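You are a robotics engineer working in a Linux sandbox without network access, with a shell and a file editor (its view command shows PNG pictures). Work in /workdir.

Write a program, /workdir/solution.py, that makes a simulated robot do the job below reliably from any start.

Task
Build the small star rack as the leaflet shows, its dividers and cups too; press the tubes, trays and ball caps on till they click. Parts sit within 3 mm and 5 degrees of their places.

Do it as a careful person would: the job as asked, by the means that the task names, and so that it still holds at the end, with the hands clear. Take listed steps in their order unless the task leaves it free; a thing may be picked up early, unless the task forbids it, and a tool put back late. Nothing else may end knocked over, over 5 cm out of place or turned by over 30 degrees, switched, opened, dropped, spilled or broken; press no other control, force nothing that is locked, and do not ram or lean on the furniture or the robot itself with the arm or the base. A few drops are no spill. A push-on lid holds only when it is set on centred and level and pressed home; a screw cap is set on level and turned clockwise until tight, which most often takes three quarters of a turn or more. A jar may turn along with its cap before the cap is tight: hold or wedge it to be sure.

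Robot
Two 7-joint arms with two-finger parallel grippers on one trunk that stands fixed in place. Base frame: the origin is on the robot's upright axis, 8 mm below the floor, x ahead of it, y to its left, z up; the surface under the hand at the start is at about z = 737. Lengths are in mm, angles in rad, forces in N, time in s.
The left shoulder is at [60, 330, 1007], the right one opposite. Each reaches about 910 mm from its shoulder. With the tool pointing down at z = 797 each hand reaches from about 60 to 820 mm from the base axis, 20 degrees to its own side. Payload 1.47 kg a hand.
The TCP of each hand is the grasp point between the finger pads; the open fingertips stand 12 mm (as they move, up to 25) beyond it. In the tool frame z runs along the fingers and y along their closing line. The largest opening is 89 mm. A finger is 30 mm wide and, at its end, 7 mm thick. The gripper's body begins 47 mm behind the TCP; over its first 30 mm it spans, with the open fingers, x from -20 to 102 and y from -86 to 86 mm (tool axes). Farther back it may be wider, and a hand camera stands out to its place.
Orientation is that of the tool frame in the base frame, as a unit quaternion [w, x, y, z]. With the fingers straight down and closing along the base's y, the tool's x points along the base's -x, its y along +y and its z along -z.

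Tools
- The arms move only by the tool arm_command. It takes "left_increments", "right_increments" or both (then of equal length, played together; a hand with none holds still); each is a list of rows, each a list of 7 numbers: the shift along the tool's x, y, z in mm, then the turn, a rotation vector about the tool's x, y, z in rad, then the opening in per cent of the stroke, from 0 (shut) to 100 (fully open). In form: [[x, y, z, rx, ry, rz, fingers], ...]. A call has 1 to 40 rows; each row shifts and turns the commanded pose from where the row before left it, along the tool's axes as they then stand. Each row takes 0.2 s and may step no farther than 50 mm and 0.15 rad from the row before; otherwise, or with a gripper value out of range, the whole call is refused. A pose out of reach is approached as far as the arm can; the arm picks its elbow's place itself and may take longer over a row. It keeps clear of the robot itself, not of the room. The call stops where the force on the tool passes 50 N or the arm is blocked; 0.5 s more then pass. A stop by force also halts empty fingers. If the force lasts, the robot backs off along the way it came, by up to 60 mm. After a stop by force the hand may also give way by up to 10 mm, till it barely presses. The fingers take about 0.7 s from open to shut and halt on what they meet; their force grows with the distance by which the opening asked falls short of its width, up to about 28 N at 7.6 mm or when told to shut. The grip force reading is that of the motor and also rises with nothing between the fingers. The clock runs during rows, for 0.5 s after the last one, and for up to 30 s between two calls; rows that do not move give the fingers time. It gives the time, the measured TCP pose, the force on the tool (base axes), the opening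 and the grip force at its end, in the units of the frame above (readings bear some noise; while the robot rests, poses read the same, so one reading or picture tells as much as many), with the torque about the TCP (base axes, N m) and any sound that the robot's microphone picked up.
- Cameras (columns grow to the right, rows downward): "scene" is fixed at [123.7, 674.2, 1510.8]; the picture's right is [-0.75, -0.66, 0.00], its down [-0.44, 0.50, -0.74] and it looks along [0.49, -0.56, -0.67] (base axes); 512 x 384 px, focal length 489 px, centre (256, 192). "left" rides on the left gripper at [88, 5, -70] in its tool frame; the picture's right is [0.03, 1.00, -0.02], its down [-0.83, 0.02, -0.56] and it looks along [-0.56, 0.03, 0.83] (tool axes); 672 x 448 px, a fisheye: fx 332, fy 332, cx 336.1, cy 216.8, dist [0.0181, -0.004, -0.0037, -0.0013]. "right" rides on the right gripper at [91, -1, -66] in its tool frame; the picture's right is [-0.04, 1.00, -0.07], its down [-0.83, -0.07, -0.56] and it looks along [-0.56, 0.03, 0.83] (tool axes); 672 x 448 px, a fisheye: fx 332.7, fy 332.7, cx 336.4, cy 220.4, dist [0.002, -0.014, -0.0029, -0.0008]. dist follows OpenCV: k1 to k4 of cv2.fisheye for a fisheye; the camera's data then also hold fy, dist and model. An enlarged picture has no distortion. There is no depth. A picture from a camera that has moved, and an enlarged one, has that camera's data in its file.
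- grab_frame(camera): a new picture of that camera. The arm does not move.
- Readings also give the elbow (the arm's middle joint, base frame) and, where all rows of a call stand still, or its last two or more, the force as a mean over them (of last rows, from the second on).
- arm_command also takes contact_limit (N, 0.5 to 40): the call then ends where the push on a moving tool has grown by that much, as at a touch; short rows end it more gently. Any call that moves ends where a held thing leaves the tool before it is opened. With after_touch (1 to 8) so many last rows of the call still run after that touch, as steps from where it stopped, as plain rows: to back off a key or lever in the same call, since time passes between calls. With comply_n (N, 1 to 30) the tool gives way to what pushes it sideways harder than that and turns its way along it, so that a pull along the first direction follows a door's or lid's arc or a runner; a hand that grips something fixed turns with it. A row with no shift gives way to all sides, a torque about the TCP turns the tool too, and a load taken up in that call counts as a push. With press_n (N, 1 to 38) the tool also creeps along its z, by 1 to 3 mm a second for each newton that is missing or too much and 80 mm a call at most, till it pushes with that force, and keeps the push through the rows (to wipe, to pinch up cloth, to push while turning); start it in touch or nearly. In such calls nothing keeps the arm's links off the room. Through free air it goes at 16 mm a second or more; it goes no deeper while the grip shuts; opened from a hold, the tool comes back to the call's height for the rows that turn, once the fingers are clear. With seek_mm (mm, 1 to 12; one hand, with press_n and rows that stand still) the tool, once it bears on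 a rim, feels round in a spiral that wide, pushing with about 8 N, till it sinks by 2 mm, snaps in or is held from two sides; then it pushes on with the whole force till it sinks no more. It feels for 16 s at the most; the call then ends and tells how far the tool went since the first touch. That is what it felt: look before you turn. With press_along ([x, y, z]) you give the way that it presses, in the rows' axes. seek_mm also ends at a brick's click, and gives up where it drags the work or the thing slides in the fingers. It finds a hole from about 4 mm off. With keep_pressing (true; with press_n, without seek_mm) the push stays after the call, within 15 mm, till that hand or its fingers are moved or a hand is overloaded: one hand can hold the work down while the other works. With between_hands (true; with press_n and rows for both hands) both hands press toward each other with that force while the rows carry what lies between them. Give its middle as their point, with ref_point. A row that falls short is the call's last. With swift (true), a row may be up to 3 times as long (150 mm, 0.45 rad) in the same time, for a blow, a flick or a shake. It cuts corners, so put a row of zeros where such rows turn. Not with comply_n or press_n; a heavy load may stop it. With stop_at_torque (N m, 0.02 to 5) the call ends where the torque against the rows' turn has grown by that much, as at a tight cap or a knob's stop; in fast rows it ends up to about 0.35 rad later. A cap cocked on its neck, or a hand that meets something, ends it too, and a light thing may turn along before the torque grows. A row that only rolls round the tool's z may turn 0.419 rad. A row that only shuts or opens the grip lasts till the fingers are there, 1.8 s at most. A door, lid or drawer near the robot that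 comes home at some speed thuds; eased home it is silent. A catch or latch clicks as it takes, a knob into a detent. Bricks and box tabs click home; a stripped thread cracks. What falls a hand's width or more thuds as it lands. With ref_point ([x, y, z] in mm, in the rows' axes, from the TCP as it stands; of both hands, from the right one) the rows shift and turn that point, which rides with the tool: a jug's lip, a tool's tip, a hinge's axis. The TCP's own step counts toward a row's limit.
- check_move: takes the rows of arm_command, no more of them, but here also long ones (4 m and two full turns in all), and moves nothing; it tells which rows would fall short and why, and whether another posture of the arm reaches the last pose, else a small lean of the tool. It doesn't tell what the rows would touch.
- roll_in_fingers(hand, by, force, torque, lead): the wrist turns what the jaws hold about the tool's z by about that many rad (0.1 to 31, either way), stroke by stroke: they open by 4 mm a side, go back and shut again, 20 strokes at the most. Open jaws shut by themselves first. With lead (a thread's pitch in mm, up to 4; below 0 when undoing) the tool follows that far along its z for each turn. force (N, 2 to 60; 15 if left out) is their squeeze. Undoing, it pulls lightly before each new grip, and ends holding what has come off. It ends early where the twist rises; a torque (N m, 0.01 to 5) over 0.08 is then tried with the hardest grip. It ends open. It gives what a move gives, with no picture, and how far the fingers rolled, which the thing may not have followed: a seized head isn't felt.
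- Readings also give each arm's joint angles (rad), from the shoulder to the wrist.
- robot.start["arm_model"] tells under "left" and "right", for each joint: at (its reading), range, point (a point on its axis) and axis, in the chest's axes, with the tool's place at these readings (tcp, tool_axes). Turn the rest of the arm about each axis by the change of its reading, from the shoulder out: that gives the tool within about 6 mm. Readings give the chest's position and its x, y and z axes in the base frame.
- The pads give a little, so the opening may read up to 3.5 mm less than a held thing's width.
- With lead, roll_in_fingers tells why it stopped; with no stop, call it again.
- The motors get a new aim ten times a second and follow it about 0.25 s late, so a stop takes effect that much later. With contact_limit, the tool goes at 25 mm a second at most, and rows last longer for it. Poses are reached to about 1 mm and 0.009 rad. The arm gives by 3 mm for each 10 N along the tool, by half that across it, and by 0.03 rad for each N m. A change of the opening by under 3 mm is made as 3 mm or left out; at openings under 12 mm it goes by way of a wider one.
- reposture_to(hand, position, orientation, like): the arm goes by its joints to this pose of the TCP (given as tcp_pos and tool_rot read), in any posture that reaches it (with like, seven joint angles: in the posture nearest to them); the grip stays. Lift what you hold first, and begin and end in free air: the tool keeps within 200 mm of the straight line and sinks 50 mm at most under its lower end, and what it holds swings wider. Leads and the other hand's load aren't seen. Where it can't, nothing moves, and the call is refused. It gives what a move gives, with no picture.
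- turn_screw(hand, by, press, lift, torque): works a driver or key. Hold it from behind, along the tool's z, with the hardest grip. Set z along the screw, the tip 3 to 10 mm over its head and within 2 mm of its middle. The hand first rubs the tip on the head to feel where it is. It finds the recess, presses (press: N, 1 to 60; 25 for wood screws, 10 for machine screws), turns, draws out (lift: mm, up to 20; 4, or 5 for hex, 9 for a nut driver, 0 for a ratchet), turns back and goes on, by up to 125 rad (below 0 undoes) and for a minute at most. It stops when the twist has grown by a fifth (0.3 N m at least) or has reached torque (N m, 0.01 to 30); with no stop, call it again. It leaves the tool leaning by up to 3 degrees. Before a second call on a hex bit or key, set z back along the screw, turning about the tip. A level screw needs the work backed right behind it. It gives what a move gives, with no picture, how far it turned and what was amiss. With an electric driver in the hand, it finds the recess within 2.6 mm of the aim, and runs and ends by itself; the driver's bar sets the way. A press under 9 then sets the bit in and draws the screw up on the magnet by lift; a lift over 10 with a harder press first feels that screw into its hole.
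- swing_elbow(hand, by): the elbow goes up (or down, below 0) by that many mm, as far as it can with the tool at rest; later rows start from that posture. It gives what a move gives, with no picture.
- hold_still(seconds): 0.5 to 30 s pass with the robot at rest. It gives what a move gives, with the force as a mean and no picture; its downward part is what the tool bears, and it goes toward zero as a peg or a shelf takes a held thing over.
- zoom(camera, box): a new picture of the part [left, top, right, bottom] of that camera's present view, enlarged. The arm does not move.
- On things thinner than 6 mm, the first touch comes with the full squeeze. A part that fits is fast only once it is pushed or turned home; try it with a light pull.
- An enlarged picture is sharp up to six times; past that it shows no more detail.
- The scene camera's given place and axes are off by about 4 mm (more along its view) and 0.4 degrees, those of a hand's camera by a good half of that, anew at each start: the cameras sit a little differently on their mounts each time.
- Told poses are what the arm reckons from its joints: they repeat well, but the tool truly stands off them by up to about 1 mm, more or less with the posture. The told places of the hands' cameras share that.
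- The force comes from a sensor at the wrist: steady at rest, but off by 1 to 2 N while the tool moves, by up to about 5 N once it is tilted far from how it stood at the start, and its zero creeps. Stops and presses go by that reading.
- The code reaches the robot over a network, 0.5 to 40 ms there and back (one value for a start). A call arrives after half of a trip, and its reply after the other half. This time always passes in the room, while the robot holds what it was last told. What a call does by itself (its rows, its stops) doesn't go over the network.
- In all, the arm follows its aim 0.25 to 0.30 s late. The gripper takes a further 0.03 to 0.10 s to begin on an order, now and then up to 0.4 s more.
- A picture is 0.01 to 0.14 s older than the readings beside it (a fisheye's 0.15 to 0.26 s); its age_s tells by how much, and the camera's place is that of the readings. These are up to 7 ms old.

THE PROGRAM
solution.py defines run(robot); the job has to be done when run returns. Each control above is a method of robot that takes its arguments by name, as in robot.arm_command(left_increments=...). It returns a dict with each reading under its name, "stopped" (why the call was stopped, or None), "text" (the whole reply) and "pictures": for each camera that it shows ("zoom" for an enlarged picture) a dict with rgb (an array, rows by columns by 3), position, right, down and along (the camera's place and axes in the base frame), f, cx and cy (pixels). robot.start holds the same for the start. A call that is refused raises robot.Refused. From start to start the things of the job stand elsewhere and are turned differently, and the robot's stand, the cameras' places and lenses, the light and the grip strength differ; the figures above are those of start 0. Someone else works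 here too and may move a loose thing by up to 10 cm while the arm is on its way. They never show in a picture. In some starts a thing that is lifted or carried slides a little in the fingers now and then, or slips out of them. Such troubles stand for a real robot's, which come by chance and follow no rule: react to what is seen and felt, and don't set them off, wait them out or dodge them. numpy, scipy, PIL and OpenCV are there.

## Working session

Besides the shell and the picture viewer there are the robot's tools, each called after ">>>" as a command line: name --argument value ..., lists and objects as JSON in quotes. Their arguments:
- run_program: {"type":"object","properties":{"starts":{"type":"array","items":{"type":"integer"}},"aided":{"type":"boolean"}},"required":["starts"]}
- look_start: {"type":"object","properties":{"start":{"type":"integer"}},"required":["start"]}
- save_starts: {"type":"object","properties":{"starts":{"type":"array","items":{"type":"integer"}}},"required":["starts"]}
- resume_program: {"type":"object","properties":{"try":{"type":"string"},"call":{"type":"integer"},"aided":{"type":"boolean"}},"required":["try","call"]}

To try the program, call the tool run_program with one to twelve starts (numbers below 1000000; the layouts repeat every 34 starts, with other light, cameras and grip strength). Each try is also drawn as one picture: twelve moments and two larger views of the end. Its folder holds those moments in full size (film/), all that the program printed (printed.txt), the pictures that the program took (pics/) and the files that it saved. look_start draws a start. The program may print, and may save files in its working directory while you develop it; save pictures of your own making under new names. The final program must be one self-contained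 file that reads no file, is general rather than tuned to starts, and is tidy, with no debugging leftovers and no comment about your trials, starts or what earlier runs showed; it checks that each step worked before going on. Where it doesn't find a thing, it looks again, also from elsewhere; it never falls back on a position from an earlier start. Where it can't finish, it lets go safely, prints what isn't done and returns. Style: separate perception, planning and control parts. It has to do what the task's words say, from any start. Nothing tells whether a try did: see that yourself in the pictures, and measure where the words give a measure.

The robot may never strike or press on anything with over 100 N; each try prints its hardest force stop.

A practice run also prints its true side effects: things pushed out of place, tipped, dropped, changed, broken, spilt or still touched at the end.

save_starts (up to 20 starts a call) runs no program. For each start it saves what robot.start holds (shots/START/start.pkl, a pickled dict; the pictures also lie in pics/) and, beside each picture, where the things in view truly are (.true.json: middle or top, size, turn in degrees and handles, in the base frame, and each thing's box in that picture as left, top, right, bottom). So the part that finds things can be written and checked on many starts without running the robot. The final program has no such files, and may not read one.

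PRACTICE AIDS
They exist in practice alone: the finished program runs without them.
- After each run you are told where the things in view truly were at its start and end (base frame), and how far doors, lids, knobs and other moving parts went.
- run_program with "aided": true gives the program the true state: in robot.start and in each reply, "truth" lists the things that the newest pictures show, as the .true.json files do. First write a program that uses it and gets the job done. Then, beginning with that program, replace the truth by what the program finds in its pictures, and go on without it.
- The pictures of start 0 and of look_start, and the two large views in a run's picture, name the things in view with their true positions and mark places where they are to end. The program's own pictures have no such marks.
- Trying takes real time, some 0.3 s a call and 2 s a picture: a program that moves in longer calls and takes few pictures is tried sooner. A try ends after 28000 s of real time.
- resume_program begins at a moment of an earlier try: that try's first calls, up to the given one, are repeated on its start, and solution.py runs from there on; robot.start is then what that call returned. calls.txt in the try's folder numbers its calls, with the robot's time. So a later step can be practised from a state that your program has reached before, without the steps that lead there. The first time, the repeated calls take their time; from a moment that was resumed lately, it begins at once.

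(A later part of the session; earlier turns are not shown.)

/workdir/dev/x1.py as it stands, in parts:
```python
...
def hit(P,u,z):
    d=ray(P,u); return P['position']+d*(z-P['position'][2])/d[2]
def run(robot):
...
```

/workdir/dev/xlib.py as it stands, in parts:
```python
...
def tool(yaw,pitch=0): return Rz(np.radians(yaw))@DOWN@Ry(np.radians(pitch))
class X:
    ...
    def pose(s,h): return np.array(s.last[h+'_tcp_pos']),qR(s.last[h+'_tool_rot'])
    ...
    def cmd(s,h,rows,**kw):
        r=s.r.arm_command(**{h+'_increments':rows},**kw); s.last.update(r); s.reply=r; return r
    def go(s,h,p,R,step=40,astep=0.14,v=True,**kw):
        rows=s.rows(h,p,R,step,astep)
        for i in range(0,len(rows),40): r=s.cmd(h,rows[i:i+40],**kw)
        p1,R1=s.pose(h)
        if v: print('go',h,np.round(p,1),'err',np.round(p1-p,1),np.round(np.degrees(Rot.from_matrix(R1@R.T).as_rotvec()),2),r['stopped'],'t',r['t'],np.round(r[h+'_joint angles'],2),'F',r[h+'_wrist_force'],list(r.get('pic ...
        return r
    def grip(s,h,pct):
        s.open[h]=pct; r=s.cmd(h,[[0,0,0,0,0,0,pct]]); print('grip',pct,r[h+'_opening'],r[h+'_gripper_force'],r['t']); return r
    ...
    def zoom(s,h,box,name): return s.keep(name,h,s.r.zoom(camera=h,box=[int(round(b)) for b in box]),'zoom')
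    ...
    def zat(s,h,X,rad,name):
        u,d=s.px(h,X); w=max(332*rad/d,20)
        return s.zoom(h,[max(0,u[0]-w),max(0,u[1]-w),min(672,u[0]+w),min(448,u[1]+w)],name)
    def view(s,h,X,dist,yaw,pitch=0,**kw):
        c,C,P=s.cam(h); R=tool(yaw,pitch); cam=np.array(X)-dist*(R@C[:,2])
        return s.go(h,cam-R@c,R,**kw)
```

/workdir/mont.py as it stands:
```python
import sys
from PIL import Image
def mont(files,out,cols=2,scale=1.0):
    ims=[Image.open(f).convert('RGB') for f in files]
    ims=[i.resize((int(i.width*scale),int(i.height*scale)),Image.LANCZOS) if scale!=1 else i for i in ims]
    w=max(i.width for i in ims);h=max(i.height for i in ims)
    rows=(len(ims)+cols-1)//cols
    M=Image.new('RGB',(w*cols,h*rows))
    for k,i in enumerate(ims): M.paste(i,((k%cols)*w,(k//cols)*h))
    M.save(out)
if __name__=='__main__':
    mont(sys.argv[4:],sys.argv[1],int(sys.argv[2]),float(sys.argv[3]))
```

>>> run_program --starts '[0]'

```text
start 0: the program ran to its end; ended at 51 s after 50 calls; force stops 0; side effects: none; picture: runs/005_start0/film.png
truly, at the start (base frame, mm): pink star tray middle [632.0, -16.0, 775.0], turned 99.0 degrees; purple divider middle [446.0, 55.0, 767.0], turned -179.0 degrees; purple divider middle [411.0, 37.0, 767.0], turned -155.0 degrees; purple divider middle [489.0, -103.0, 767.0], turned -177.0 degrees; purple divider middle [431.0, -96.0, 767.0], turned 166.0 degrees; purple hanging cup middle [410.0, 310.0, 768.0], turned 56.0 degrees; purple hanging cup middle [405.0, -267.0, 768.0], turned -1.0 degrees; yellow star tray middle [703.0, -328.0, 772.0], turned 130.0 degrees; orange star tray middle [611.0, 231.0, 775.0], turned 0.0 degrees; white tube middle [554.0, -310.0, 780.0], turned -96.0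 degrees; white tube middle [484.0, 195.0, 780.0], turned -15.0 degrees; white tube middle [467.0, 297.0, 780.0], turned -154.0 degrees; white tube middle [517.0, -236.0, 780.0], turned -20.0 degrees; blue tube middle [453.0, 251.0, 780.0], turned 70.0 degrees; blue tube middle [523.0, -289.0, 780.0], turned 96.0 degrees; blue tube middle [489.0, 165.0, 780.0], turned -101.0 degrees
truly, at the end (base frame, mm): pink star tray middle [632.0, -16.0, 775.0], turned 99.0 degrees; purple divider middle [446.0, 55.0, 767.0], turned -179.0 degrees; purple divider middle [411.0, 37.0, 767.0], turned -155.0 degrees; purple divider middle [489.0, -103.0, 767.0], turned -177.0 degrees; purple divider middle [431.0, -96.0, 767.0], turned 166.0 degrees; purple hanging cup middle [410.0, 310.0, 768.0], turned 56.0 degrees; purple hanging cup middle [405.0, -267.0, 768.0], turned -1.0 degrees; yellow star tray middle [703.0, -328.0, 772.0], turned 130.0 degrees; orange star tray middle [611.0, 231.0, 775.0], turned 0.0 degrees; white tube middle [554.0, -310.0, 780.0], turned -96.0 degrees; white tube middle [484.0, 195.0, 780.0], turned -15.0 degrees; white tube middle [467.0, 297.0, 780.0], turned -154.0 degrees; white tube middle [517.0, -236.0, 780.0], turned -20.0 degrees; blue tube middle [453.0, 251.0, 780.0], turned 70.0 degrees; blue tube middle [523.0, -289.0, 780.0], turned 96.0 degrees; blue tube middle [489.0, 165.0, 780.0], turned -101.0 degrees
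36, 755.        ])]
go right [ 400 -500 1050] err [0.6 0.5 0.2] [0. 0. 0.] None t 2.6 [ 1.11 -1.01 -0.98  2.07 -0.79  1.74 -2.86] F [0.0, -0.1, 0.0] []
go left [353.4 245.3 913.9] err [ 0.1  0.1 -0.3] [-0.11 -0.11  0.  ] None t 4.4 [ 0.34 -0.52 -0.06  2.68 -0.04  0.97 -2.83] F [0.4, 0.4, 0.4] []
go left [398.9 228.1 921.5] err [ 0.2 -0.6 -0.2] [0.28 0.05 0.08] None t 7.6 [ 0.25 -0.26 -0.04  2.44  0.15  1.07 -2.22] F [0.1, 0.0, 0.4] []
go left [424.7 178.9 901.8] err [-0.1  0.9 -0. ] [ 0.14  0.09 -0.07] None t 10.5 [ 0.21 -0.11  0.25  2.35 -0.16  0.99 -1.02] F [0.7, 0.9, -0.3] []
go left [441.9 248.9 921.5] err [-0.1 -0.2 -0.3] [-0.41  0.12  0.13] None t 13.6 [ 0.09 -0.3   0.07  2.53  0.19  0.78 -0.75] F [0.6, 0.3, 0.0] []
go left [491.1 274.7 901.8] err [ 0.5 -0.1 -0. ] [ 0.08  0.1  -0.35] None t 16.5 [-0.01  0.09  0.13  2.1   0.    1.13  0.11] F [0.5, 0.7, 1.0] []
go left [439.6 310.4 913.9] err [-0.6 -0.2  0.5] [ 0.07 -0.47  0.39] None t 19.4 [-0.07 -0.24  0.12  2.46  0.04  0.92  0.82] F [0.1, 0.3, -0.1] []
go left [395.3 341.1 901.8] err [-0.  -0.4 -0.1] [ 0.02  0.24 -0.1 ] None t 22.1 [-0.19 -0.35  0.06  2.59  0.24  0.94  1.29] F [0.4, 0.4, 0.3] []
go left [431.3 111.6 913.9] err [ 0.2  1.2 -0.6] [-0.   -0.16  0.  ] None t 25.5 [-0.   -0.08  0.52  2.28  0.05  0.93  2.06] F [0.3, 0.4, 0.0] []
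go left [538.4  69.7 894.2] err [-0.1 -0.8  0.6] [0.13 0.17 0.1 ] None t 29.5 [-0.    0.58  0.6   1.53 -0.18  1.35  0.61] F [0.0, 0.5, 0.6] []
go left [460.7  51.7 924.4] err [ 0.1  0.5 -0.1] [-0.28 -0.11 -0.15] None t 32.9 [-0.58  0.01  1.08  2.23  0.44  0.78 -1.37] F [0.6, 0.1, -0.5] []
go left [353.6  40.3 894.2] err [-0.5 -1.   0.5] [ 0.23 -0.06  0.03] None t 36.9 [-0.2  -0.39  1.06  2.53  0.23  0.65 -2.46] F [0.2, -0.1, -0.4] []
go left [642.3 -30.7 946.1] err [-55.1  13.9 -11.7] [-0.02 -7.17 -0.11] None t 39.6 [ 0.36  1.15  0.76  0.43 -0.49  1.92 -2.45] F [0.6, 0.4, 0.9] []
go left [646.7 -72.6 935.9] err [-10.7  10.    0.1] [ -2.36   2.03 -14.79] None t 42.7 [ 0.47  1.15  0.55  0.39 -0.44  1.66 -1.15] F [0.0, 0.3, 0.2] []
go left [662.4  -1.3 943.5] err [0.2 0.1 0.1] [-0.  -0.1  0. ] None t 46.5 [ 0.41  0.69  0.19  1.19 -0.24  1.13  0.63] F [0.3, -0.1, -0.3] []
go left [723.8  33.1 907.7] err [-39.2 -22.3  23.3] [  3.25 -19.15 -12.53] None t 47.9 [ 0.41  1.06  0.19  0.52 -0.14  1.56  0.63] F [-0.3, 0.4, -0.7] []
go left [617.3  40.6 935.9] err [-0.1  1.   0. ] [-0.08  0.24  0.32] None t 51.1 [ 0.51  0.58 -0.04  1.34  0.03  1.23  2.04] F [-0.3, 0.9, -0.3] []
```

```bash
cd /workdir/runs/005_start0; python3 ../../mont.py ../../tmp/a.png 4 0.6 cup[0-6].png tube0.png capa[0246].png capb[0246].png div[0-3].png
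```

```text
(no output)
```

View /workdir/tmp/a.png

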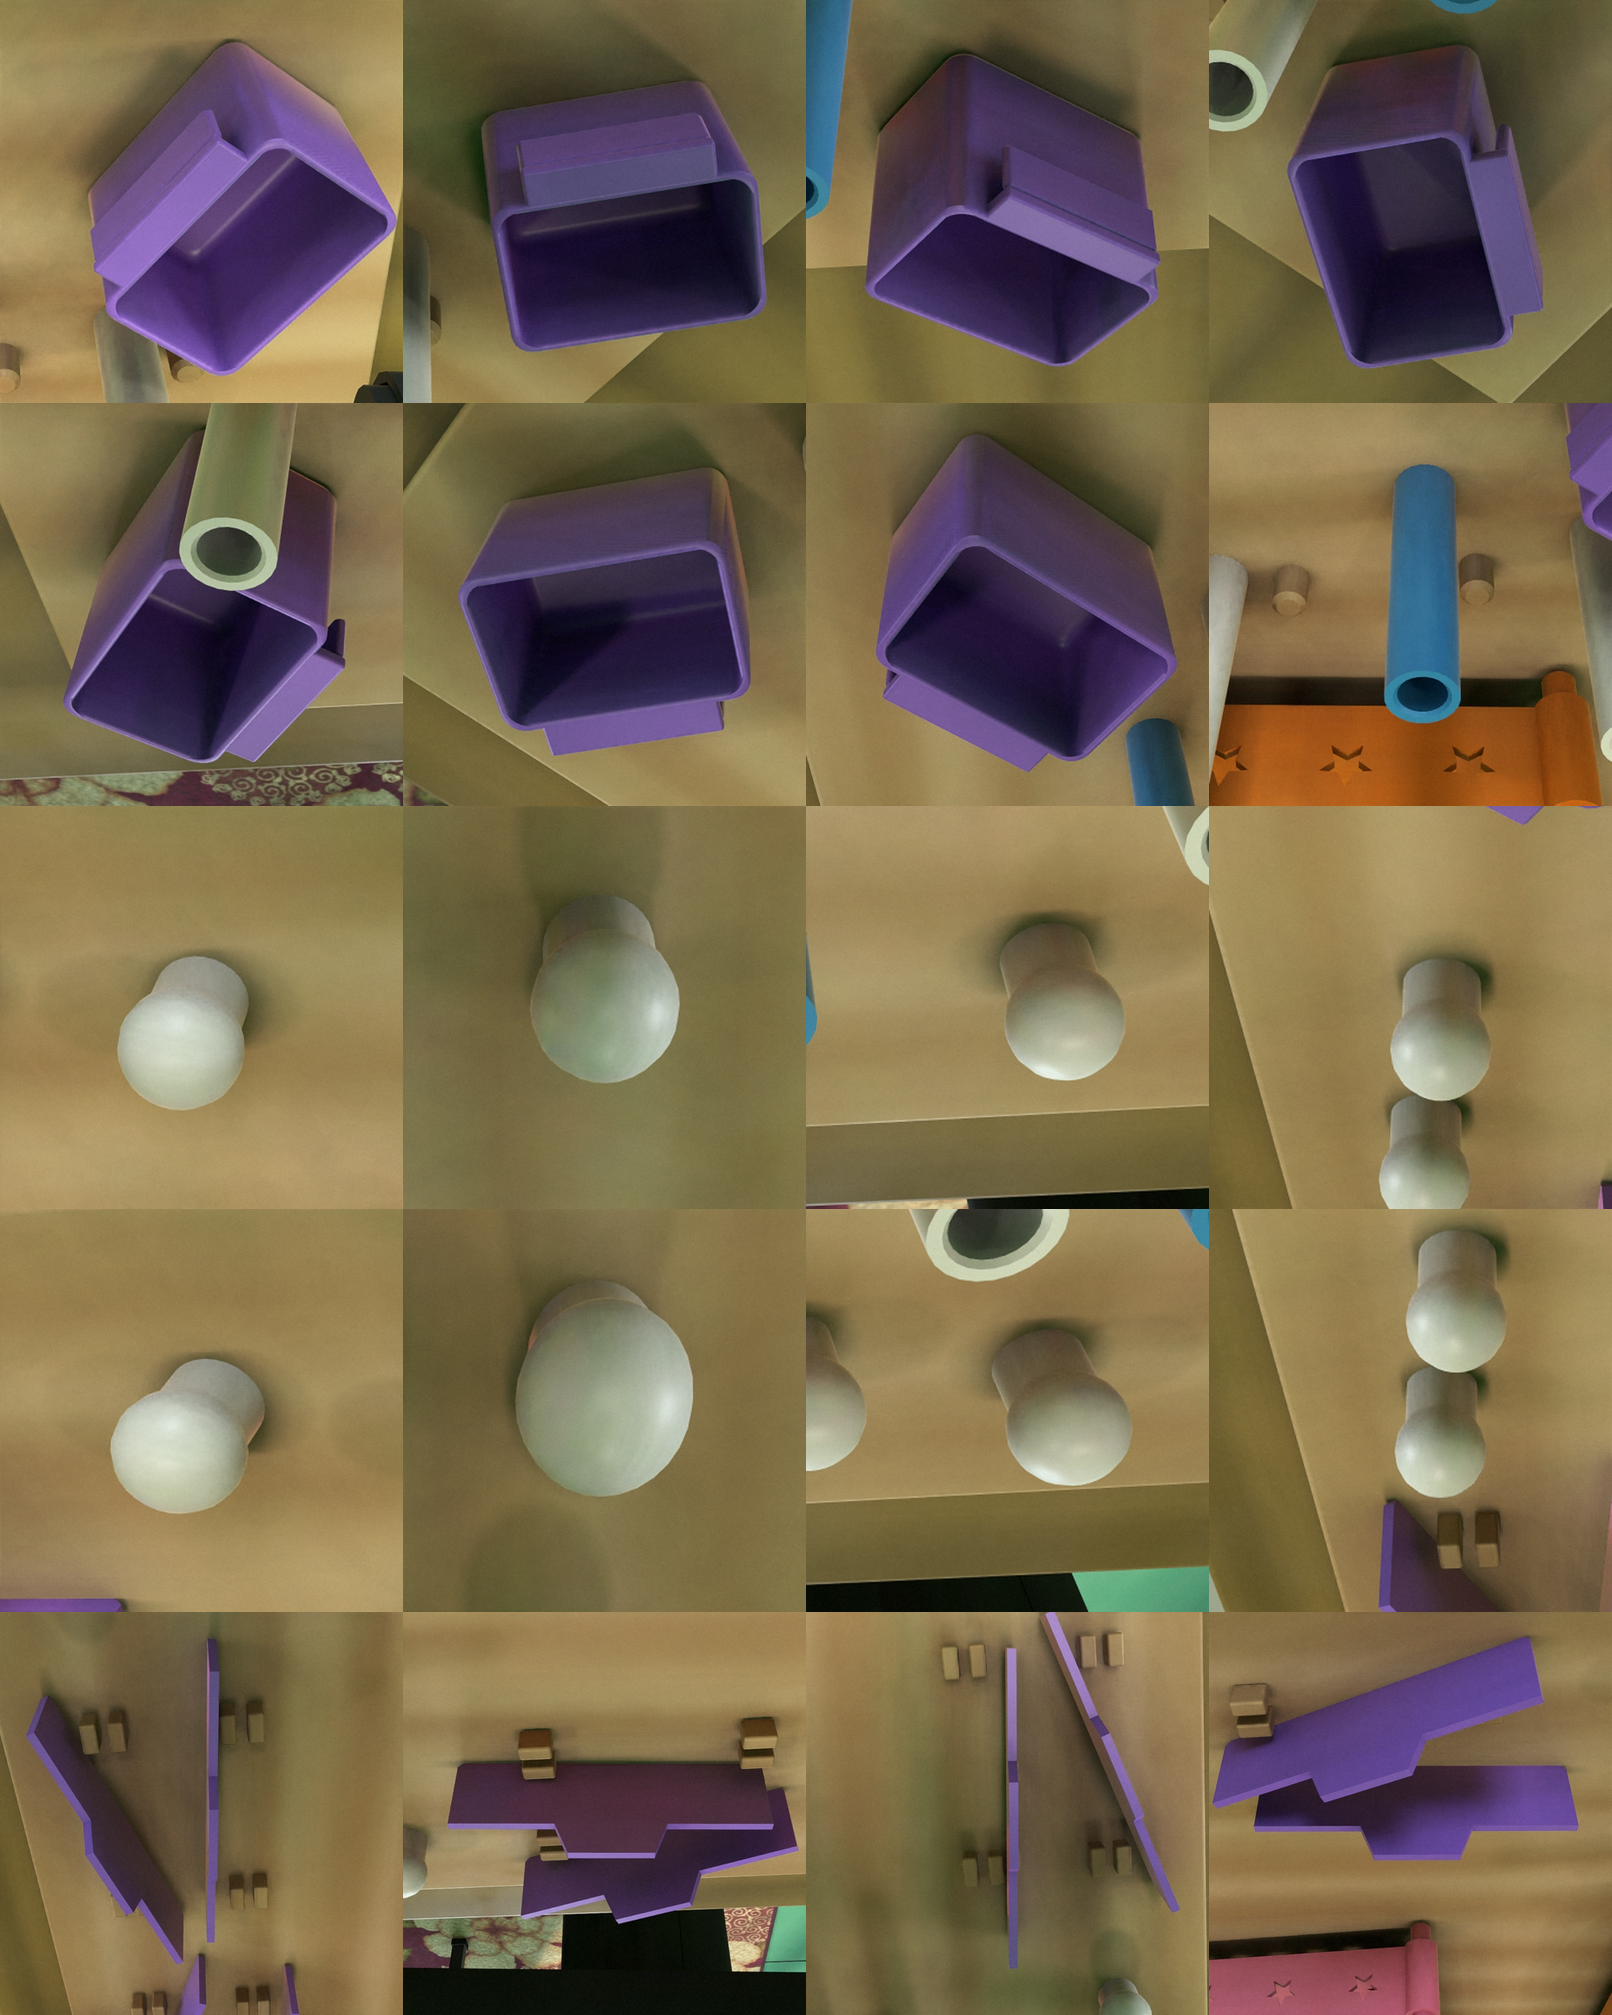

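```bash
cd /workdir
cat > dev/rect.py <<'E'
import numpy as np, cv2, pickle
from scipy.spatial.transform import Rotation as Rot
def Rz(a): return Rot.from_rotvec([0,0,a]).as_matrix()
def proj(P,X):
    v=(X-P['position'])@np.stack([P['right'],P['down'],P['along']],1)
    if 'dist' in P:
        r=np.hypot(v[...,0],v[...,1])+1e-9; th=np.arctan2(r,v[...,2]); k=P['dist']; d=th*(1+k[0]*th**2+k[1]*th**4+k[2]*th**6+k[3]*th**8)
        return v[...,:2]*(P['f']*d/r)[...,None]+[P['cx'],P['cy']]
    return v[...,:2]/v[...,2:]*P['f']+[P['cx'],P['cy']]
def rect(P,o,a,b,ra,rb,s=5,grid=10):
    A,B=np.meshgrid(np.arange(ra[0],ra[1],1/s),np.arange(rb[1],rb[0],-1/s))
    u=proj(P,o+A[...,None]*a+B[...,None]*b).astype(np.float32)-0.5
    im=cv2.remap(P['rgb'],u[...,0],u[...,1],cv2.INTER_CUBIC); ov=im.copy()
    if grid:
        for g in range(int(np.ceil(ra[0]/grid))*grid,int(ra[1]),grid):
            x=int((g-ra[0])*s); cv2.line(ov,(x,0),(x,im.shape[0]),(0,255,255),1); cv2.putText(im,str(g),(x+1,10),0,0.35,(255,255,255))
        for g in range(int(np.ceil(rb[0]/grid))*grid,int(rb[1]),grid):
            y=int((rb[1]-g)*s); cv2.line(ov,(0,y),(im.shape[1],y),(0,255,255),1); cv2.putText(im,str(g),(1,y-1),0,0.35,(255,255,255))
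        im=cv2.addWeighted(im,0.75,ov,0.25,0)
    return im
def load(*runs):
    return {r[:3]+p['name']:p for r in runs for p in pickle.load(open(f'/workdir/runs/{r}/shots.pkl','rb'))}
def save(f,ims,axis=0):
    n=max(i.shape[1-axis] for i in ims)
    ims=[np.pad(i,[(0,0),(0,n-i.shape[1]),(0,0)] if axis==0 else [(0,n-i.shape[0]),(0,0),(0,0)]) for i in ims]
    cv2.imwrite(f,np.concatenate(ims,axis)[...,::-1])
E
cat > /tmp/a.py <<'E'
import sys; sys.path.insert(0,'/workdir/dev')
from rect import *
S=load('004_start0','005_start0')
R=Rz(np.radians(99)); o=np.array([632,-16,745.])
ims=[rect(S['004tray1'],o+R@[0,60,0],R[:,0],R[:,2],(-105,105),(-5,70),6),
 rect(S['004tray1'],o+R@[0,-58.5,0],R[:,0],R[:,2],(-105,105),(-5,70),6),
 rect(S['005tray0'],o+R@[0,0,13],R[:,0],R[:,1],(-105,105),(-70,70),6)]
save('/workdir/tmp/a.png',ims)
E
python3 /tmp/a.py
```

```text
(no output)
```

View /workdir/tmp/a.png

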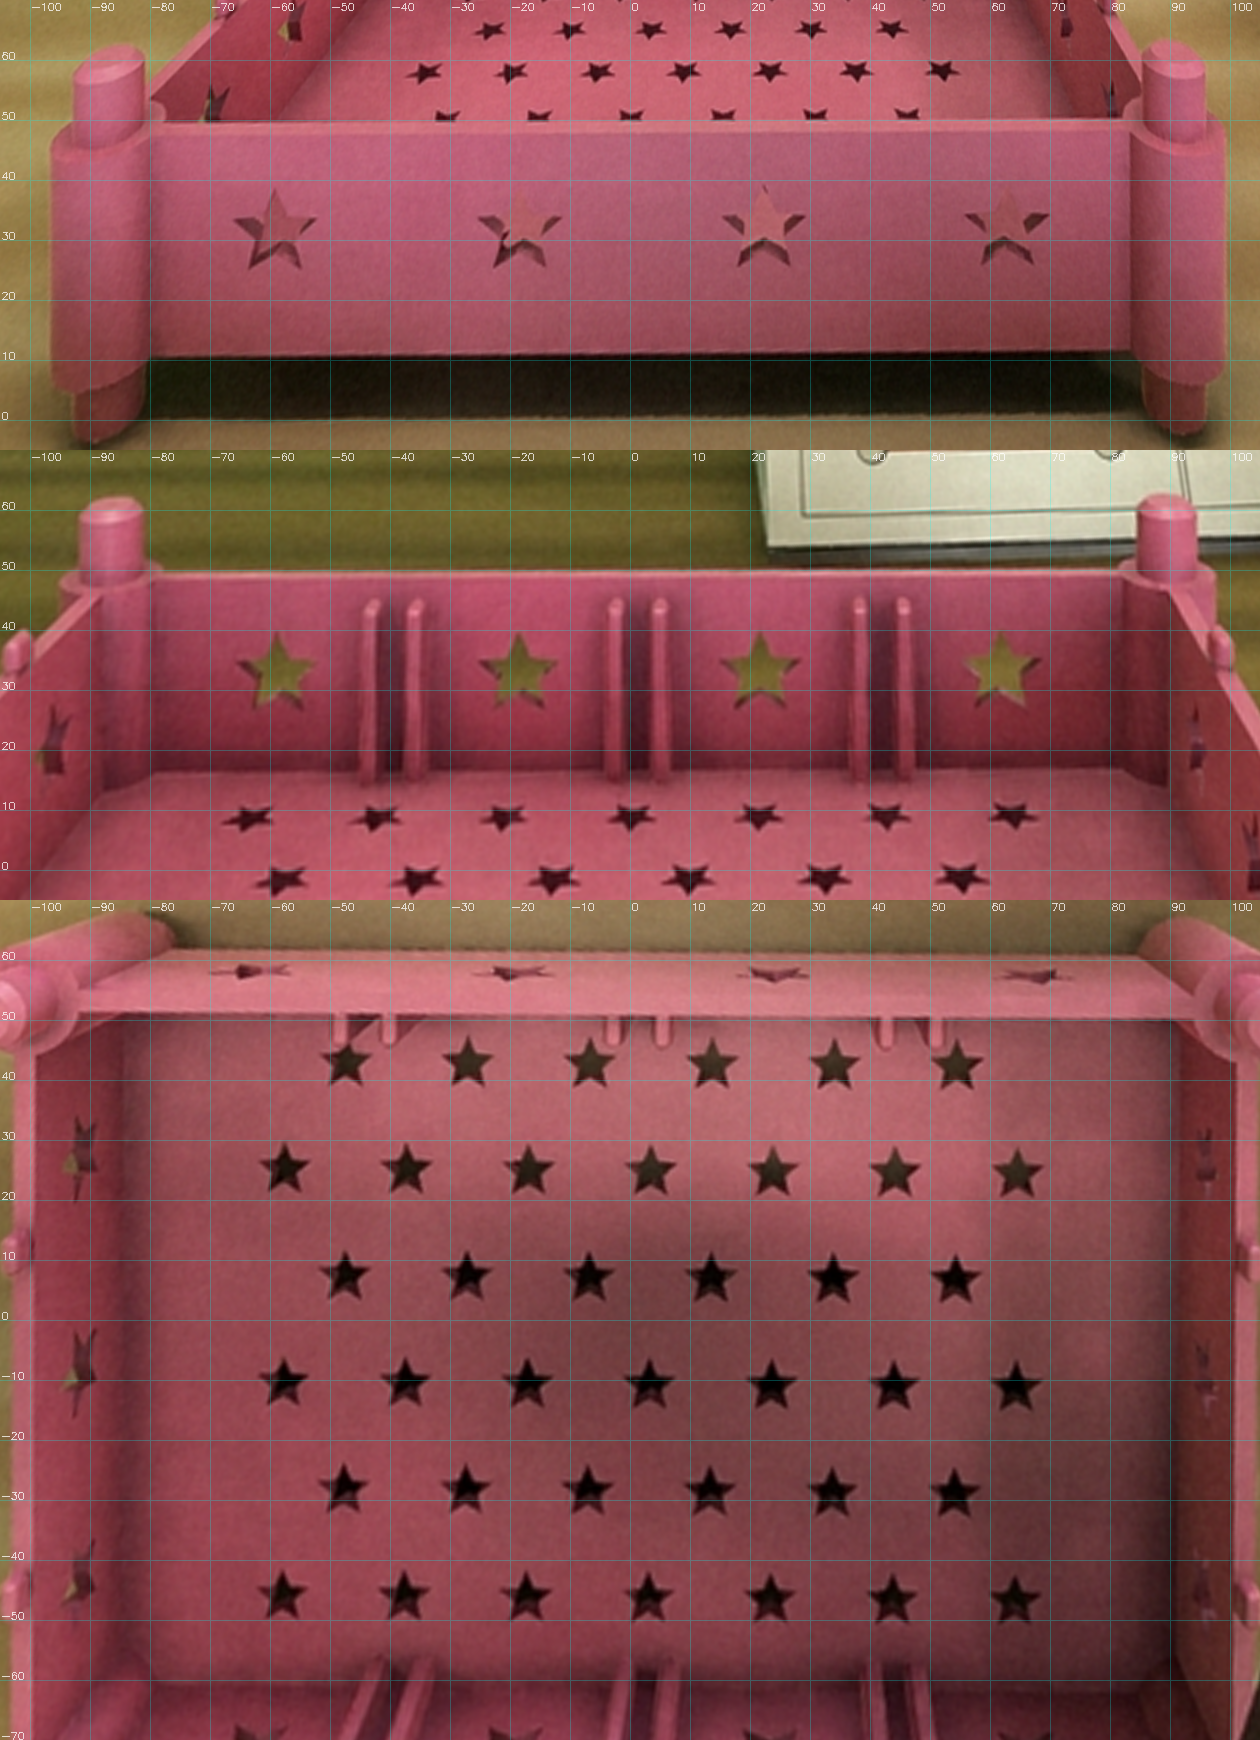

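```bash
cd /workdir; cat > dev/x1.py <<'E'
def run(robot):
    x=X(robot); h='left'
    def st(r,tag): print(tag,r['t'],r['left_tcp_pos'],r['left_tool_rot'],r['left_opening'],r['left_wrist_force'])
    x.go('right',[400,-400,1050],tool(0))
    x.go('left',[500,50,950],tool(0))
    Z=[0,0,0,0,0,0,100]
    for k in range(3): st(x.cmd(h,[Z]),'still')
    st(robot.hold_still(seconds=2),'hold')
    for d in [0.3,0.3,0.3,-0.3,-0.3,-0.3,1,1,-1,-1]: st(x.cmd(h,[[d,0,0,0,0,0,100]]),'dx %g'%d)
    for d in [0.5,0.5,-0.5,-0.5]: st(x.cmd(h,[[0,d,0,0,0,0,100]]),'dy %g'%d)
    for d in [0.003,0.003,-0.003,-0.003]: st(x.cmd(h,[[0,0,0,0,0,d,100]]),'rz %g'%d)
    for k in range(4):
        st(x.cmd(h,[[0,0,5,0,0,0,100]]*4),'down')
    for k in range(4):
        st(x.cmd(h,[[0,0,-5,0,0,0,100]]*4),'up')
    x.go('left',[480,80,1000],tool(0)); x.go('left',[480,80,1000],tool(0)); x.go('left',[480,80,1000],tool(0))
    G=np.array([480,80,1050.])
    x.view('right',G,380,60,-40)
    for yaw in (0,45,90,180):
        x.go('left',[480,80,1000],tool(yaw+60))
        for o in (100,50,0) if yaw in (90,) else (100,) if yaw!=0 else (100,0):
            x.grip('left',o); x.cmd(h,[[0,0,0,0,0,0,o]]*2)
            x.zat('right',G,140,'g%d_%d'%(yaw,o)); x.shots[-1]['other']=x.pose('left'); x.shots[-1]['opening']=x.last['left_opening']
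            x.zat('right',[480,80,1005],60,'f%d_%d'%(yaw,o)); x.shots[-1]['other']=x.pose('left'); x.shots[-1]['opening']=x.last['left_opening']
    x.go('left',[480,80,1000],tool(0))
    for o in (100,75,50,35,25,15,8,0):
        x.grip('left',o); x.cmd(h,[[0,0,0,0,0,0,o]]*2); x.zoom('left',[136,150,536,448],'own%d'%o)
    x.save()
E
cat dev/xlib.py dev/x1.py > solution.py
```

```text
(no output)
```

>>> run_program --starts '[0]'

```text
start 0: the program ran to its end; ended at 86 s after 93 calls; force stops 0; side effects: none; picture: runs/006_start0/film.png
truly, at the start (base frame, mm): pink star tray middle [632.0, -16.0, 775.0], turned 99.0 degrees; purple divider middle [446.0, 55.0, 767.0], turned -179.0 degrees; purple divider middle [411.0, 37.0, 767.0], turned -155.0 degrees; purple divider middle [489.0, -103.0, 767.0], turned -177.0 degrees; purple divider middle [431.0, -96.0, 767.0], turned 166.0 degrees; purple hanging cup middle [410.0, 310.0, 768.0], turned 56.0 degrees; purple hanging cup middle [405.0, -267.0, 768.0], turned -1.0 degrees; yellow star tray middle [703.0, -328.0, 772.0], turned 130.0 degrees; orange star tray middle [611.0, 231.0, 775.0], turned 0.0 degrees; white tube middle [554.0, -310.0, 780.0], turned -96.0 degrees; white tube middle [484.0, 195.0, 780.0], turned -15.0 degrees; white tube middle [467.0, 297.0, 780.0], turned -154.0 degrees; white tube middle [517.0, -236.0, 780.0], turned -20.0 degrees; blue tube middle [453.0, 251.0, 780.0], turned 70.0 degrees; blue tube middle [523.0, -289.0, 780.0], turned 96.0 degrees; blue tube middle [489.0, 165.0, 780.0], turned -101.0 degrees
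truly, at the end (base frame, mm): pink star tray middle [632.0, -16.0, 775.0], turned 99.0 degrees; purple divider middle [446.0, 55.0, 767.0], turned -179.0 degrees; purple divider middle [411.0, 37.0, 767.0], turned -155.0 degrees; purple divider middle [489.0, -103.0, 767.0], turned -177.0 degrees; purple divider middle [431.0, -96.0, 767.0], turned 166.0 degrees; purple hanging cup middle [410.0, 310.0, 768.0], turned 56.0 degrees; purple hanging cup middle [405.0, -267.0, 768.0], turned -1.0 degrees; yellow star tray middle [703.0, -328.0, 772.0], turned 130.0 degrees; orange star tray middle [611.0, 231.0, 775.0], turned 0.0 degrees; white tube middle [554.0, -310.0, 780.0], turned -96.0 degrees; white tube middle [484.0, 195.0, 780.0], turned -15.0 degrees; white tube middle [467.0, 297.0, 780.0], turned -154.0 degrees; white tube middle [517.0, -236.0, 780.0], turned -20.0 degrees; blue tube middle [453.0, 251.0, 780.0], turned 70.0 degrees; blue tube middle [523.0, -289.0, 780.0], turned 96.0 degrees; blue tube middle [489.0, 165.0, 780.0], turned -101.0 degrees
 0.3]
rz 0.003 18.6 [500.1, 50.6, 949.9] [0.0, 0.0, 1.0, 0.0] 88.8 [0.5, 0.3, 0.4]
rz 0.003 19.4 [500.1, 50.6, 949.9] [0.0, 0.004, 1.0, 0.0] 88.8 [0.5, 0.4, 0.3]
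rz -0.003 20.2 [500.1, 50.6, 949.9] [0.0, 0.0, 1.0, 0.0] 88.8 [0.5, -0.1, 0.4]
rz -0.003 20.9 [500.1, 50.6, 949.9] [0.0, 0.0, 1.0, 0.0] 88.8 [0.4, 0.3, 0.7]
down 22.3 [500.7, 50.3, 929.8] [0.0, 0.0, 1.0, 0.0] 88.8 [0.5, 0.5, 0.5]
down 23.7 [500.4, 50.2, 909.9] [0.0, 0.0, 1.0, 0.0] 88.8 [0.4, 0.2, 0.1]
down 25.0 [500.6, 50.3, 889.8] [0.0, 0.0, 1.0, 0.0] 88.8 [0.4, -0.2, 0.0]
down 26.4 [500.2, 50.1, 869.3] [0.0, 0.0, 1.0, 0.0] 88.8 [0.1, 0.2, 0.3]
up 27.8 [500.2, 49.7, 890.2] [0.001, 0.0, 1.0, 0.0] 88.8 [0.3, 0.4, -0.4]
up 29.1 [499.9, 50.6, 910.0] [0.0, 0.0, 1.0, 0.0] 88.8 [0.2, 0.0, -0.1]
up 30.5 [500.3, 50.3, 930.4] [0.001, 0.0, 1.0, 0.0] 88.8 [0.3, 0.1, -0.2]
up 31.9 [500.4, 50.3, 950.1] [0.001, 0.0, 1.0, 0.0] 88.8 [0.5, 0.1, 0.2]
go left [ 480   80 1000] err [-0.4 -0.1  0. ] [ 0.   -0.11  0.  ] None t 33.0 [ 0.4   0.04  0.14  1.9  -0.01  1.2  -2.6 ] F [0.0, 0.1, -0.5] []
go left [ 480   80 1000] err [-0.4  0.   0.1] [0. 0. 0.] None t 33.7 [ 0.4   0.04  0.14  1.9  -0.01  1.2  -2.6 ] F [0.3, 0.1, 0.0] []
go left [ 480   80 1000] err [1.  0.  0.1] [0. 0. 0.] None t 34.5 [ 0.4   0.05  0.14  1.89 -0.01  1.2  -2.6 ] F [0.2, 0.1, 0.0] []
go right [ 363.3 -145.5 1163.5] err [0.4 0.3 0.5] [-0.17  0.06 -0.01] None t 36.9 [ 1.72 -1.35 -0.63  2.36 -0.81  1.3  -2.95] F [0.0, 0.5, 0.6] []
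go left [ 480   80 1000] err [-0.5 -0.1  0.1] [ 0.16 -0.04  0.  ] None t 39.0 [ 0.42  0.04  0.13  1.89 -0.01  1.2  -1.55] F [0.2, 0.0, 0.3] []
grip 100 88.8 0.0 39.8
grip 0 0.0 23.0 42.6
go left [ 480   80 1000] err [-0.2  0.3  0.2] [-0.2   0.3   0.53] None t 45.8 [ 0.42  0.04  0.12  1.89  0.    1.21 -0.76] F [0.4, 0.3, 0.3] []
grip 100 88.8 0.0 47.1
go left [ 480   80 1000] err [0.6 0.5 0.4] [ 0.08 -0.14 -0.38] None t 50.4 [ 0.43  0.04  0.11  1.9  -0.01  1.2   0.01] F [0.5, 0.6, 0.1] []
grip 100 88.8 0.1 51.1
grip 50 44.4 0.0 53.8
grip 0 0.0 21.6 56.4
go left [ 480   80 1000] err [-0.1  0.   0.5] [ 0.06 -0.1   0.1 ] None t 60.9 [ 0.45  0.04  0.09  1.89 -0.01  1.2   1.59] F [0.0, 0.9, 0.2] []
grip 100 88.8 0.1 62.2
go left [ 480   80 1000] err [-0.6 -0.1  0. ] [0.34 0.11 0.23] None t 69.1 [ 1.75  1.08 -1.86  1.8   1.01  1.71  2.98] F [0.4, 0.7, 0.0] []
grip 100 88.8 0.1 69.9
grip 75 66.8 0.1 72.1
grip 50 44.8 0.1 74.5
grip 35 30.8 0.0 76.6
grip 25 22.8 0.0 78.8
grip 15 13.6 0.0 81.1
grip 8 7.6 0.0 83.3
grip 0 0.0 20.0 85.5
```

```bash
cd /workdir/runs/006_start0; head -22 printed.txt | cut -c1-120; python3 ../../mont.py ../../tmp/a.png 4 0.7 g0_100.png g0_0.png g90_100.png g90_0.png g180_100.png f0_100.png f90_50.png f90_0.png own100.png own35.png own15.png own0.png
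```

```text
go right [ 400 -400 1050] err [-0.4  0.   0.2] [ 0.11 -0.11  0.  ] None t 1.2 [ 1.19 -0.97 -0.88  2.17 -0.7   1.68 -2.64
go left [500  50 950] err [-0.1 -0.2 -0.4] [0. 0. 0.] None t 2.4 [ 0.45  0.19  0.13  1.86 -0.03  1.09 -2.56] F [0.0, 0.4
still 3.1 [499.3, 50.0, 949.8] [0.0, 0.0, 1.0, 0.0] 88.8 [0.1, 0.2, 0.4]
still 3.9 [499.3, 50.0, 949.9] [0.0, 0.0, 1.0, 0.0] 88.8 [0.0, 0.2, 0.3]
still 4.6 [499.3, 50.0, 949.8] [0.0, 0.0, 1.0, 0.0] 88.8 [-0.1, 0.5, 0.4]
hold 7.2 [499.3, 50.0, 949.8] [0.0, 0.0, 1.0, 0.0] 88.8 [-0.3, 0.4, 0.1]
dx 0.3 7.9 [499.3, 50.0, 949.8] [0.0, 0.0, 1.0, 0.0] 88.8 [0.2, 0.4, 0.3]
dx 0.3 8.7 [499.3, 50.0, 949.8] [0.0, 0.0, 1.0, 0.0] 88.8 [0.2, 0.2, 0.4]
dx 0.3 9.4 [499.3, 50.0, 949.8] [0.0, 0.0, 1.0, 0.0] 88.8 [0.2, 0.3, 0.3]
dx -0.3 10.2 [499.3, 50.0, 949.8] [0.0, 0.0, 1.0, 0.0] 88.8 [0.2, 0.4, 0.3]
dx -0.3 11.0 [499.3, 50.0, 949.8] [0.0, 0.0, 1.0, 0.0] 88.8 [-0.2, 0.3, 0.4]
dx -0.3 11.8 [499.3, 50.0, 949.8] [0.0, 0.0, 1.0, 0.0] 88.8 [-0.1, 0.5, 0.6]
dx 1 12.5 [499.3, 50.0, 949.8] [0.0, 0.0, 1.0, 0.0] 88.8 [0.1, 0.7, 0.1]
dx 1 13.3 [498.0, 50.1, 949.8] [0.0, 0.0, 1.0, 0.0] 88.8 [0.0, 0.2, 0.4]
dx -1 14.0 [499.5, 50.0, 949.5] [0.0, 0.0, 1.0, 0.0] 88.8 [0.6, 0.7, 0.0]
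dx -1 14.8 [499.3, 50.0, 949.6] [0.0, 0.0, 1.0, 0.0] 88.8 [0.4, 0.5, 0.2]
dy 0.5 15.6 [500.2, 50.7, 949.9] [0.0, 0.0, 1.0, 0.0] 88.8 [0.4, 0.6, 0.1]
dy 0.5 16.3 [500.1, 50.6, 949.9] [0.0, 0.0, 1.0, 0.0] 88.8 [0.2, 0.3, 0.2]
dy -0.5 17.1 [500.1, 50.6, 949.9] [0.0, 0.0, 1.0, 0.0] 88.8 [0.4, 0.5, 0.2]
dy -0.5 17.9 [500.1, 50.6, 949.9] [0.0, 0.0, 1.0, 0.0] 88.8 [0.4, 0.1, 0.3]
rz 0.003 18.6 [500.1, 50.6, 949.9] [0.0, 0.0, 1.0, 0.0] 88.8 [0.5, 0.3, 0.4]
rz 0.003 19.4 [500.1, 50.6, 949.9] [0.0, 0.004, 1.0, 0.0] 88.8 [0.5, 0.4, 0.3]
```

View /workdir/tmp/a.png

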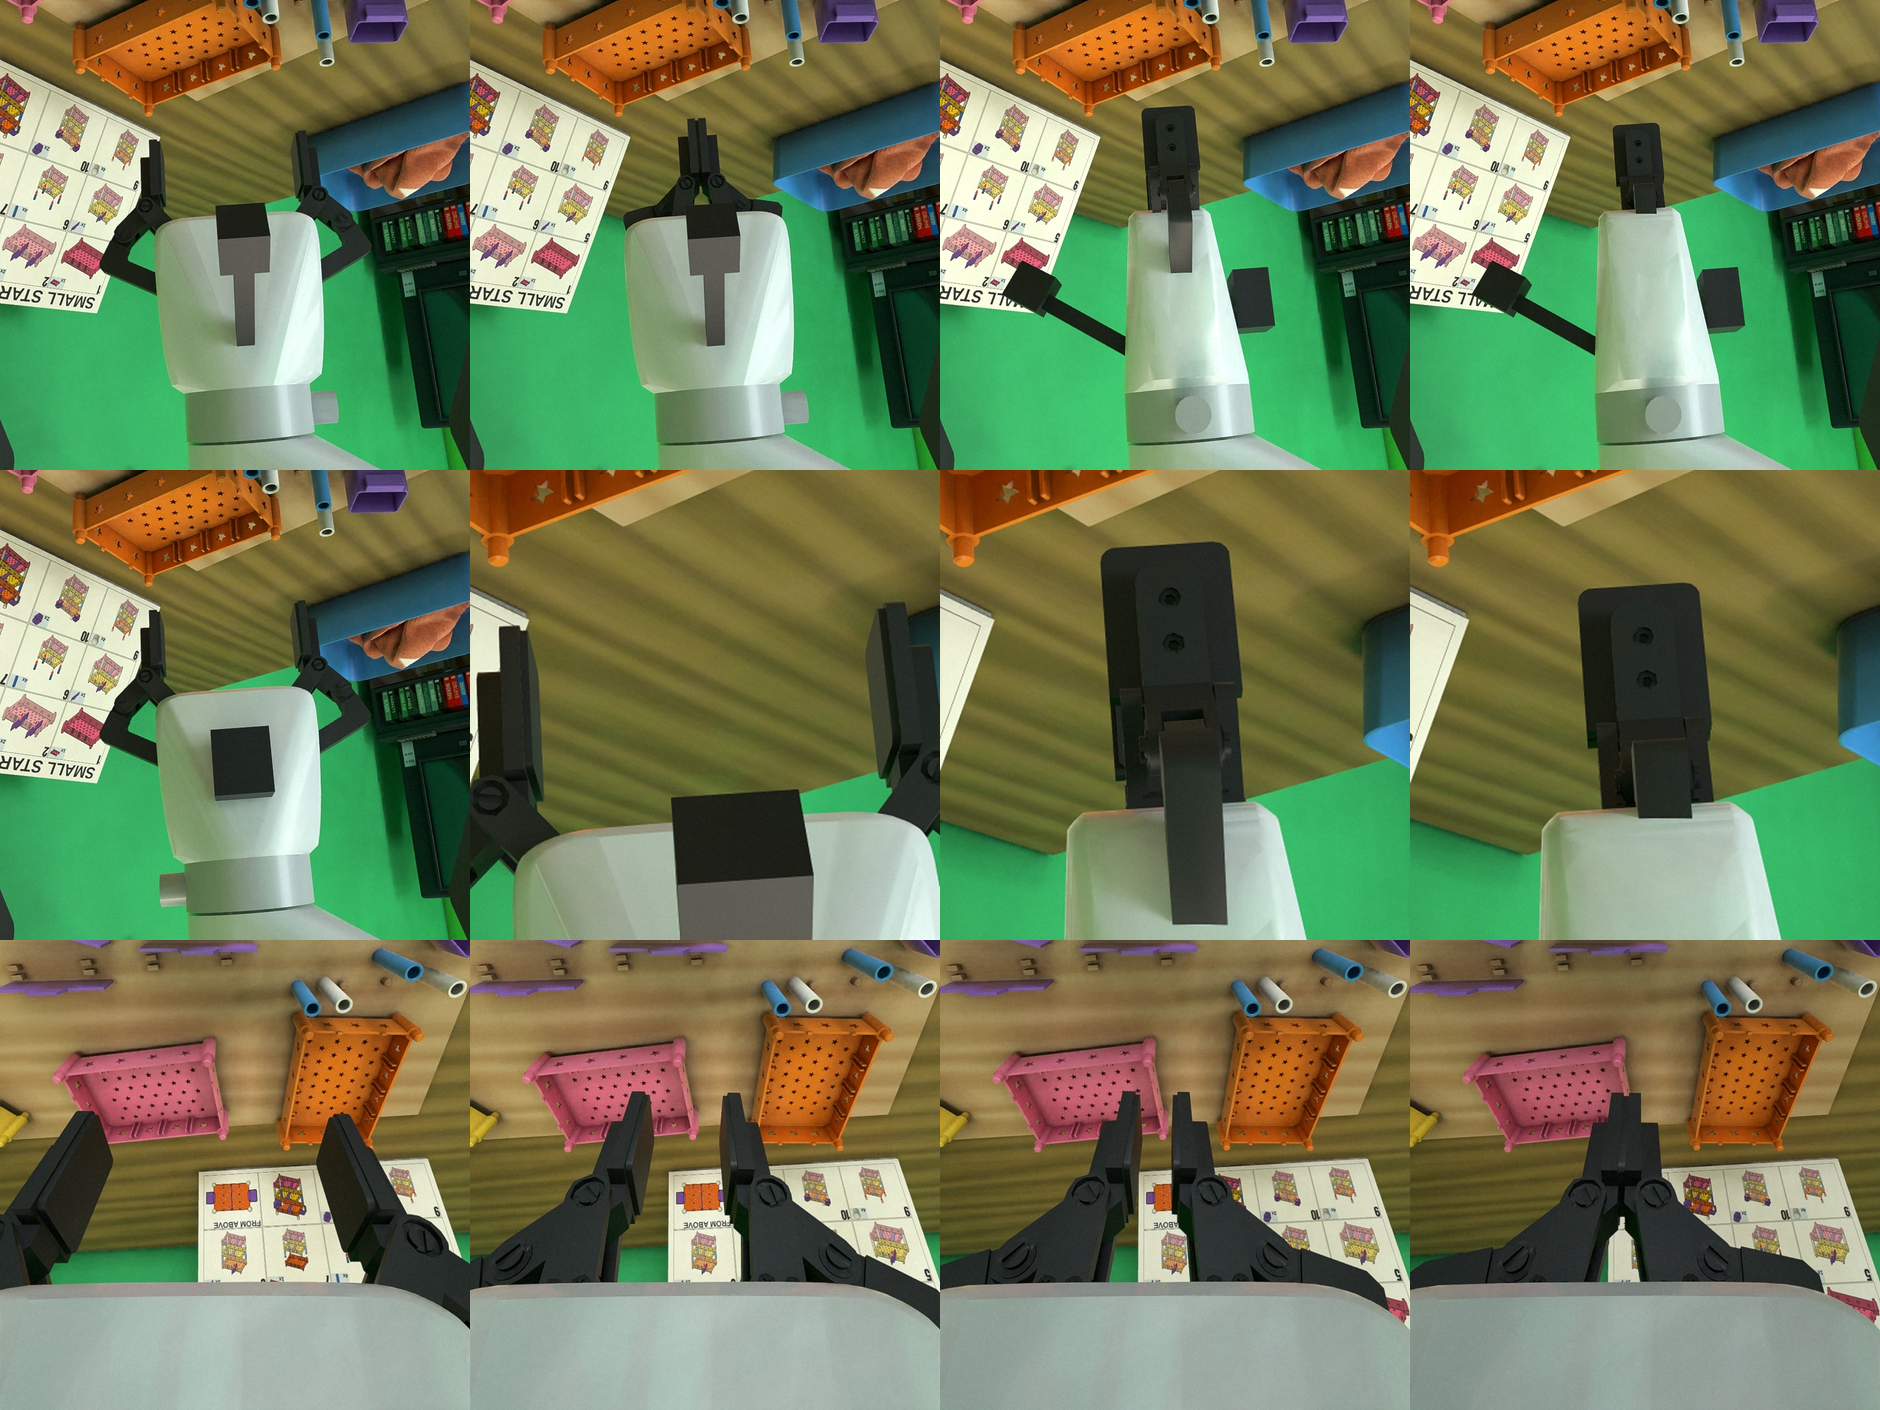

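```bash
cd /workdir; cat > /tmp/a.py <<'E'
import sys; sys.path.insert(0,'/workdir/dev')
from rect import *
S=load('006_start0')
def g(n,ax,off,ra,rb,s):
    P=S['006'+n]; p,R=P['other']
    return rect(P,p+off*R[:,1-ax],R[:,ax],R[:,2],ra,rb,s)
a=np.concatenate([g('g180_100',1,0,(-100,100),(-170,35),3),g('g0_0',1,0,(-100,100),(-170,35),3),g('g90_0',0,0,(-80,120),(-170,35),3)],1)
b=np.concatenate([g('f180_100',1,0,(-70,70),(-50,35),5),g('f0_0',1,0,(-60,60),(-50,35),5),g('f90_0',0,7,(-40,40),(-50,35),5)],1)
save('/workdir/tmp/a.png',[a,b])
P=S['006g90_0']; p,R=P['other']; print(R.T@(P['position']-p))
P=S['006g180_100']; p,R=P['other']; print(R.T@(P['position']-p))
E
python3 /tmp/a.py
```

```text
[  14.76036509  364.9216672  -156.57550394]
[-364.498122     11.95547446 -156.31905095]
```

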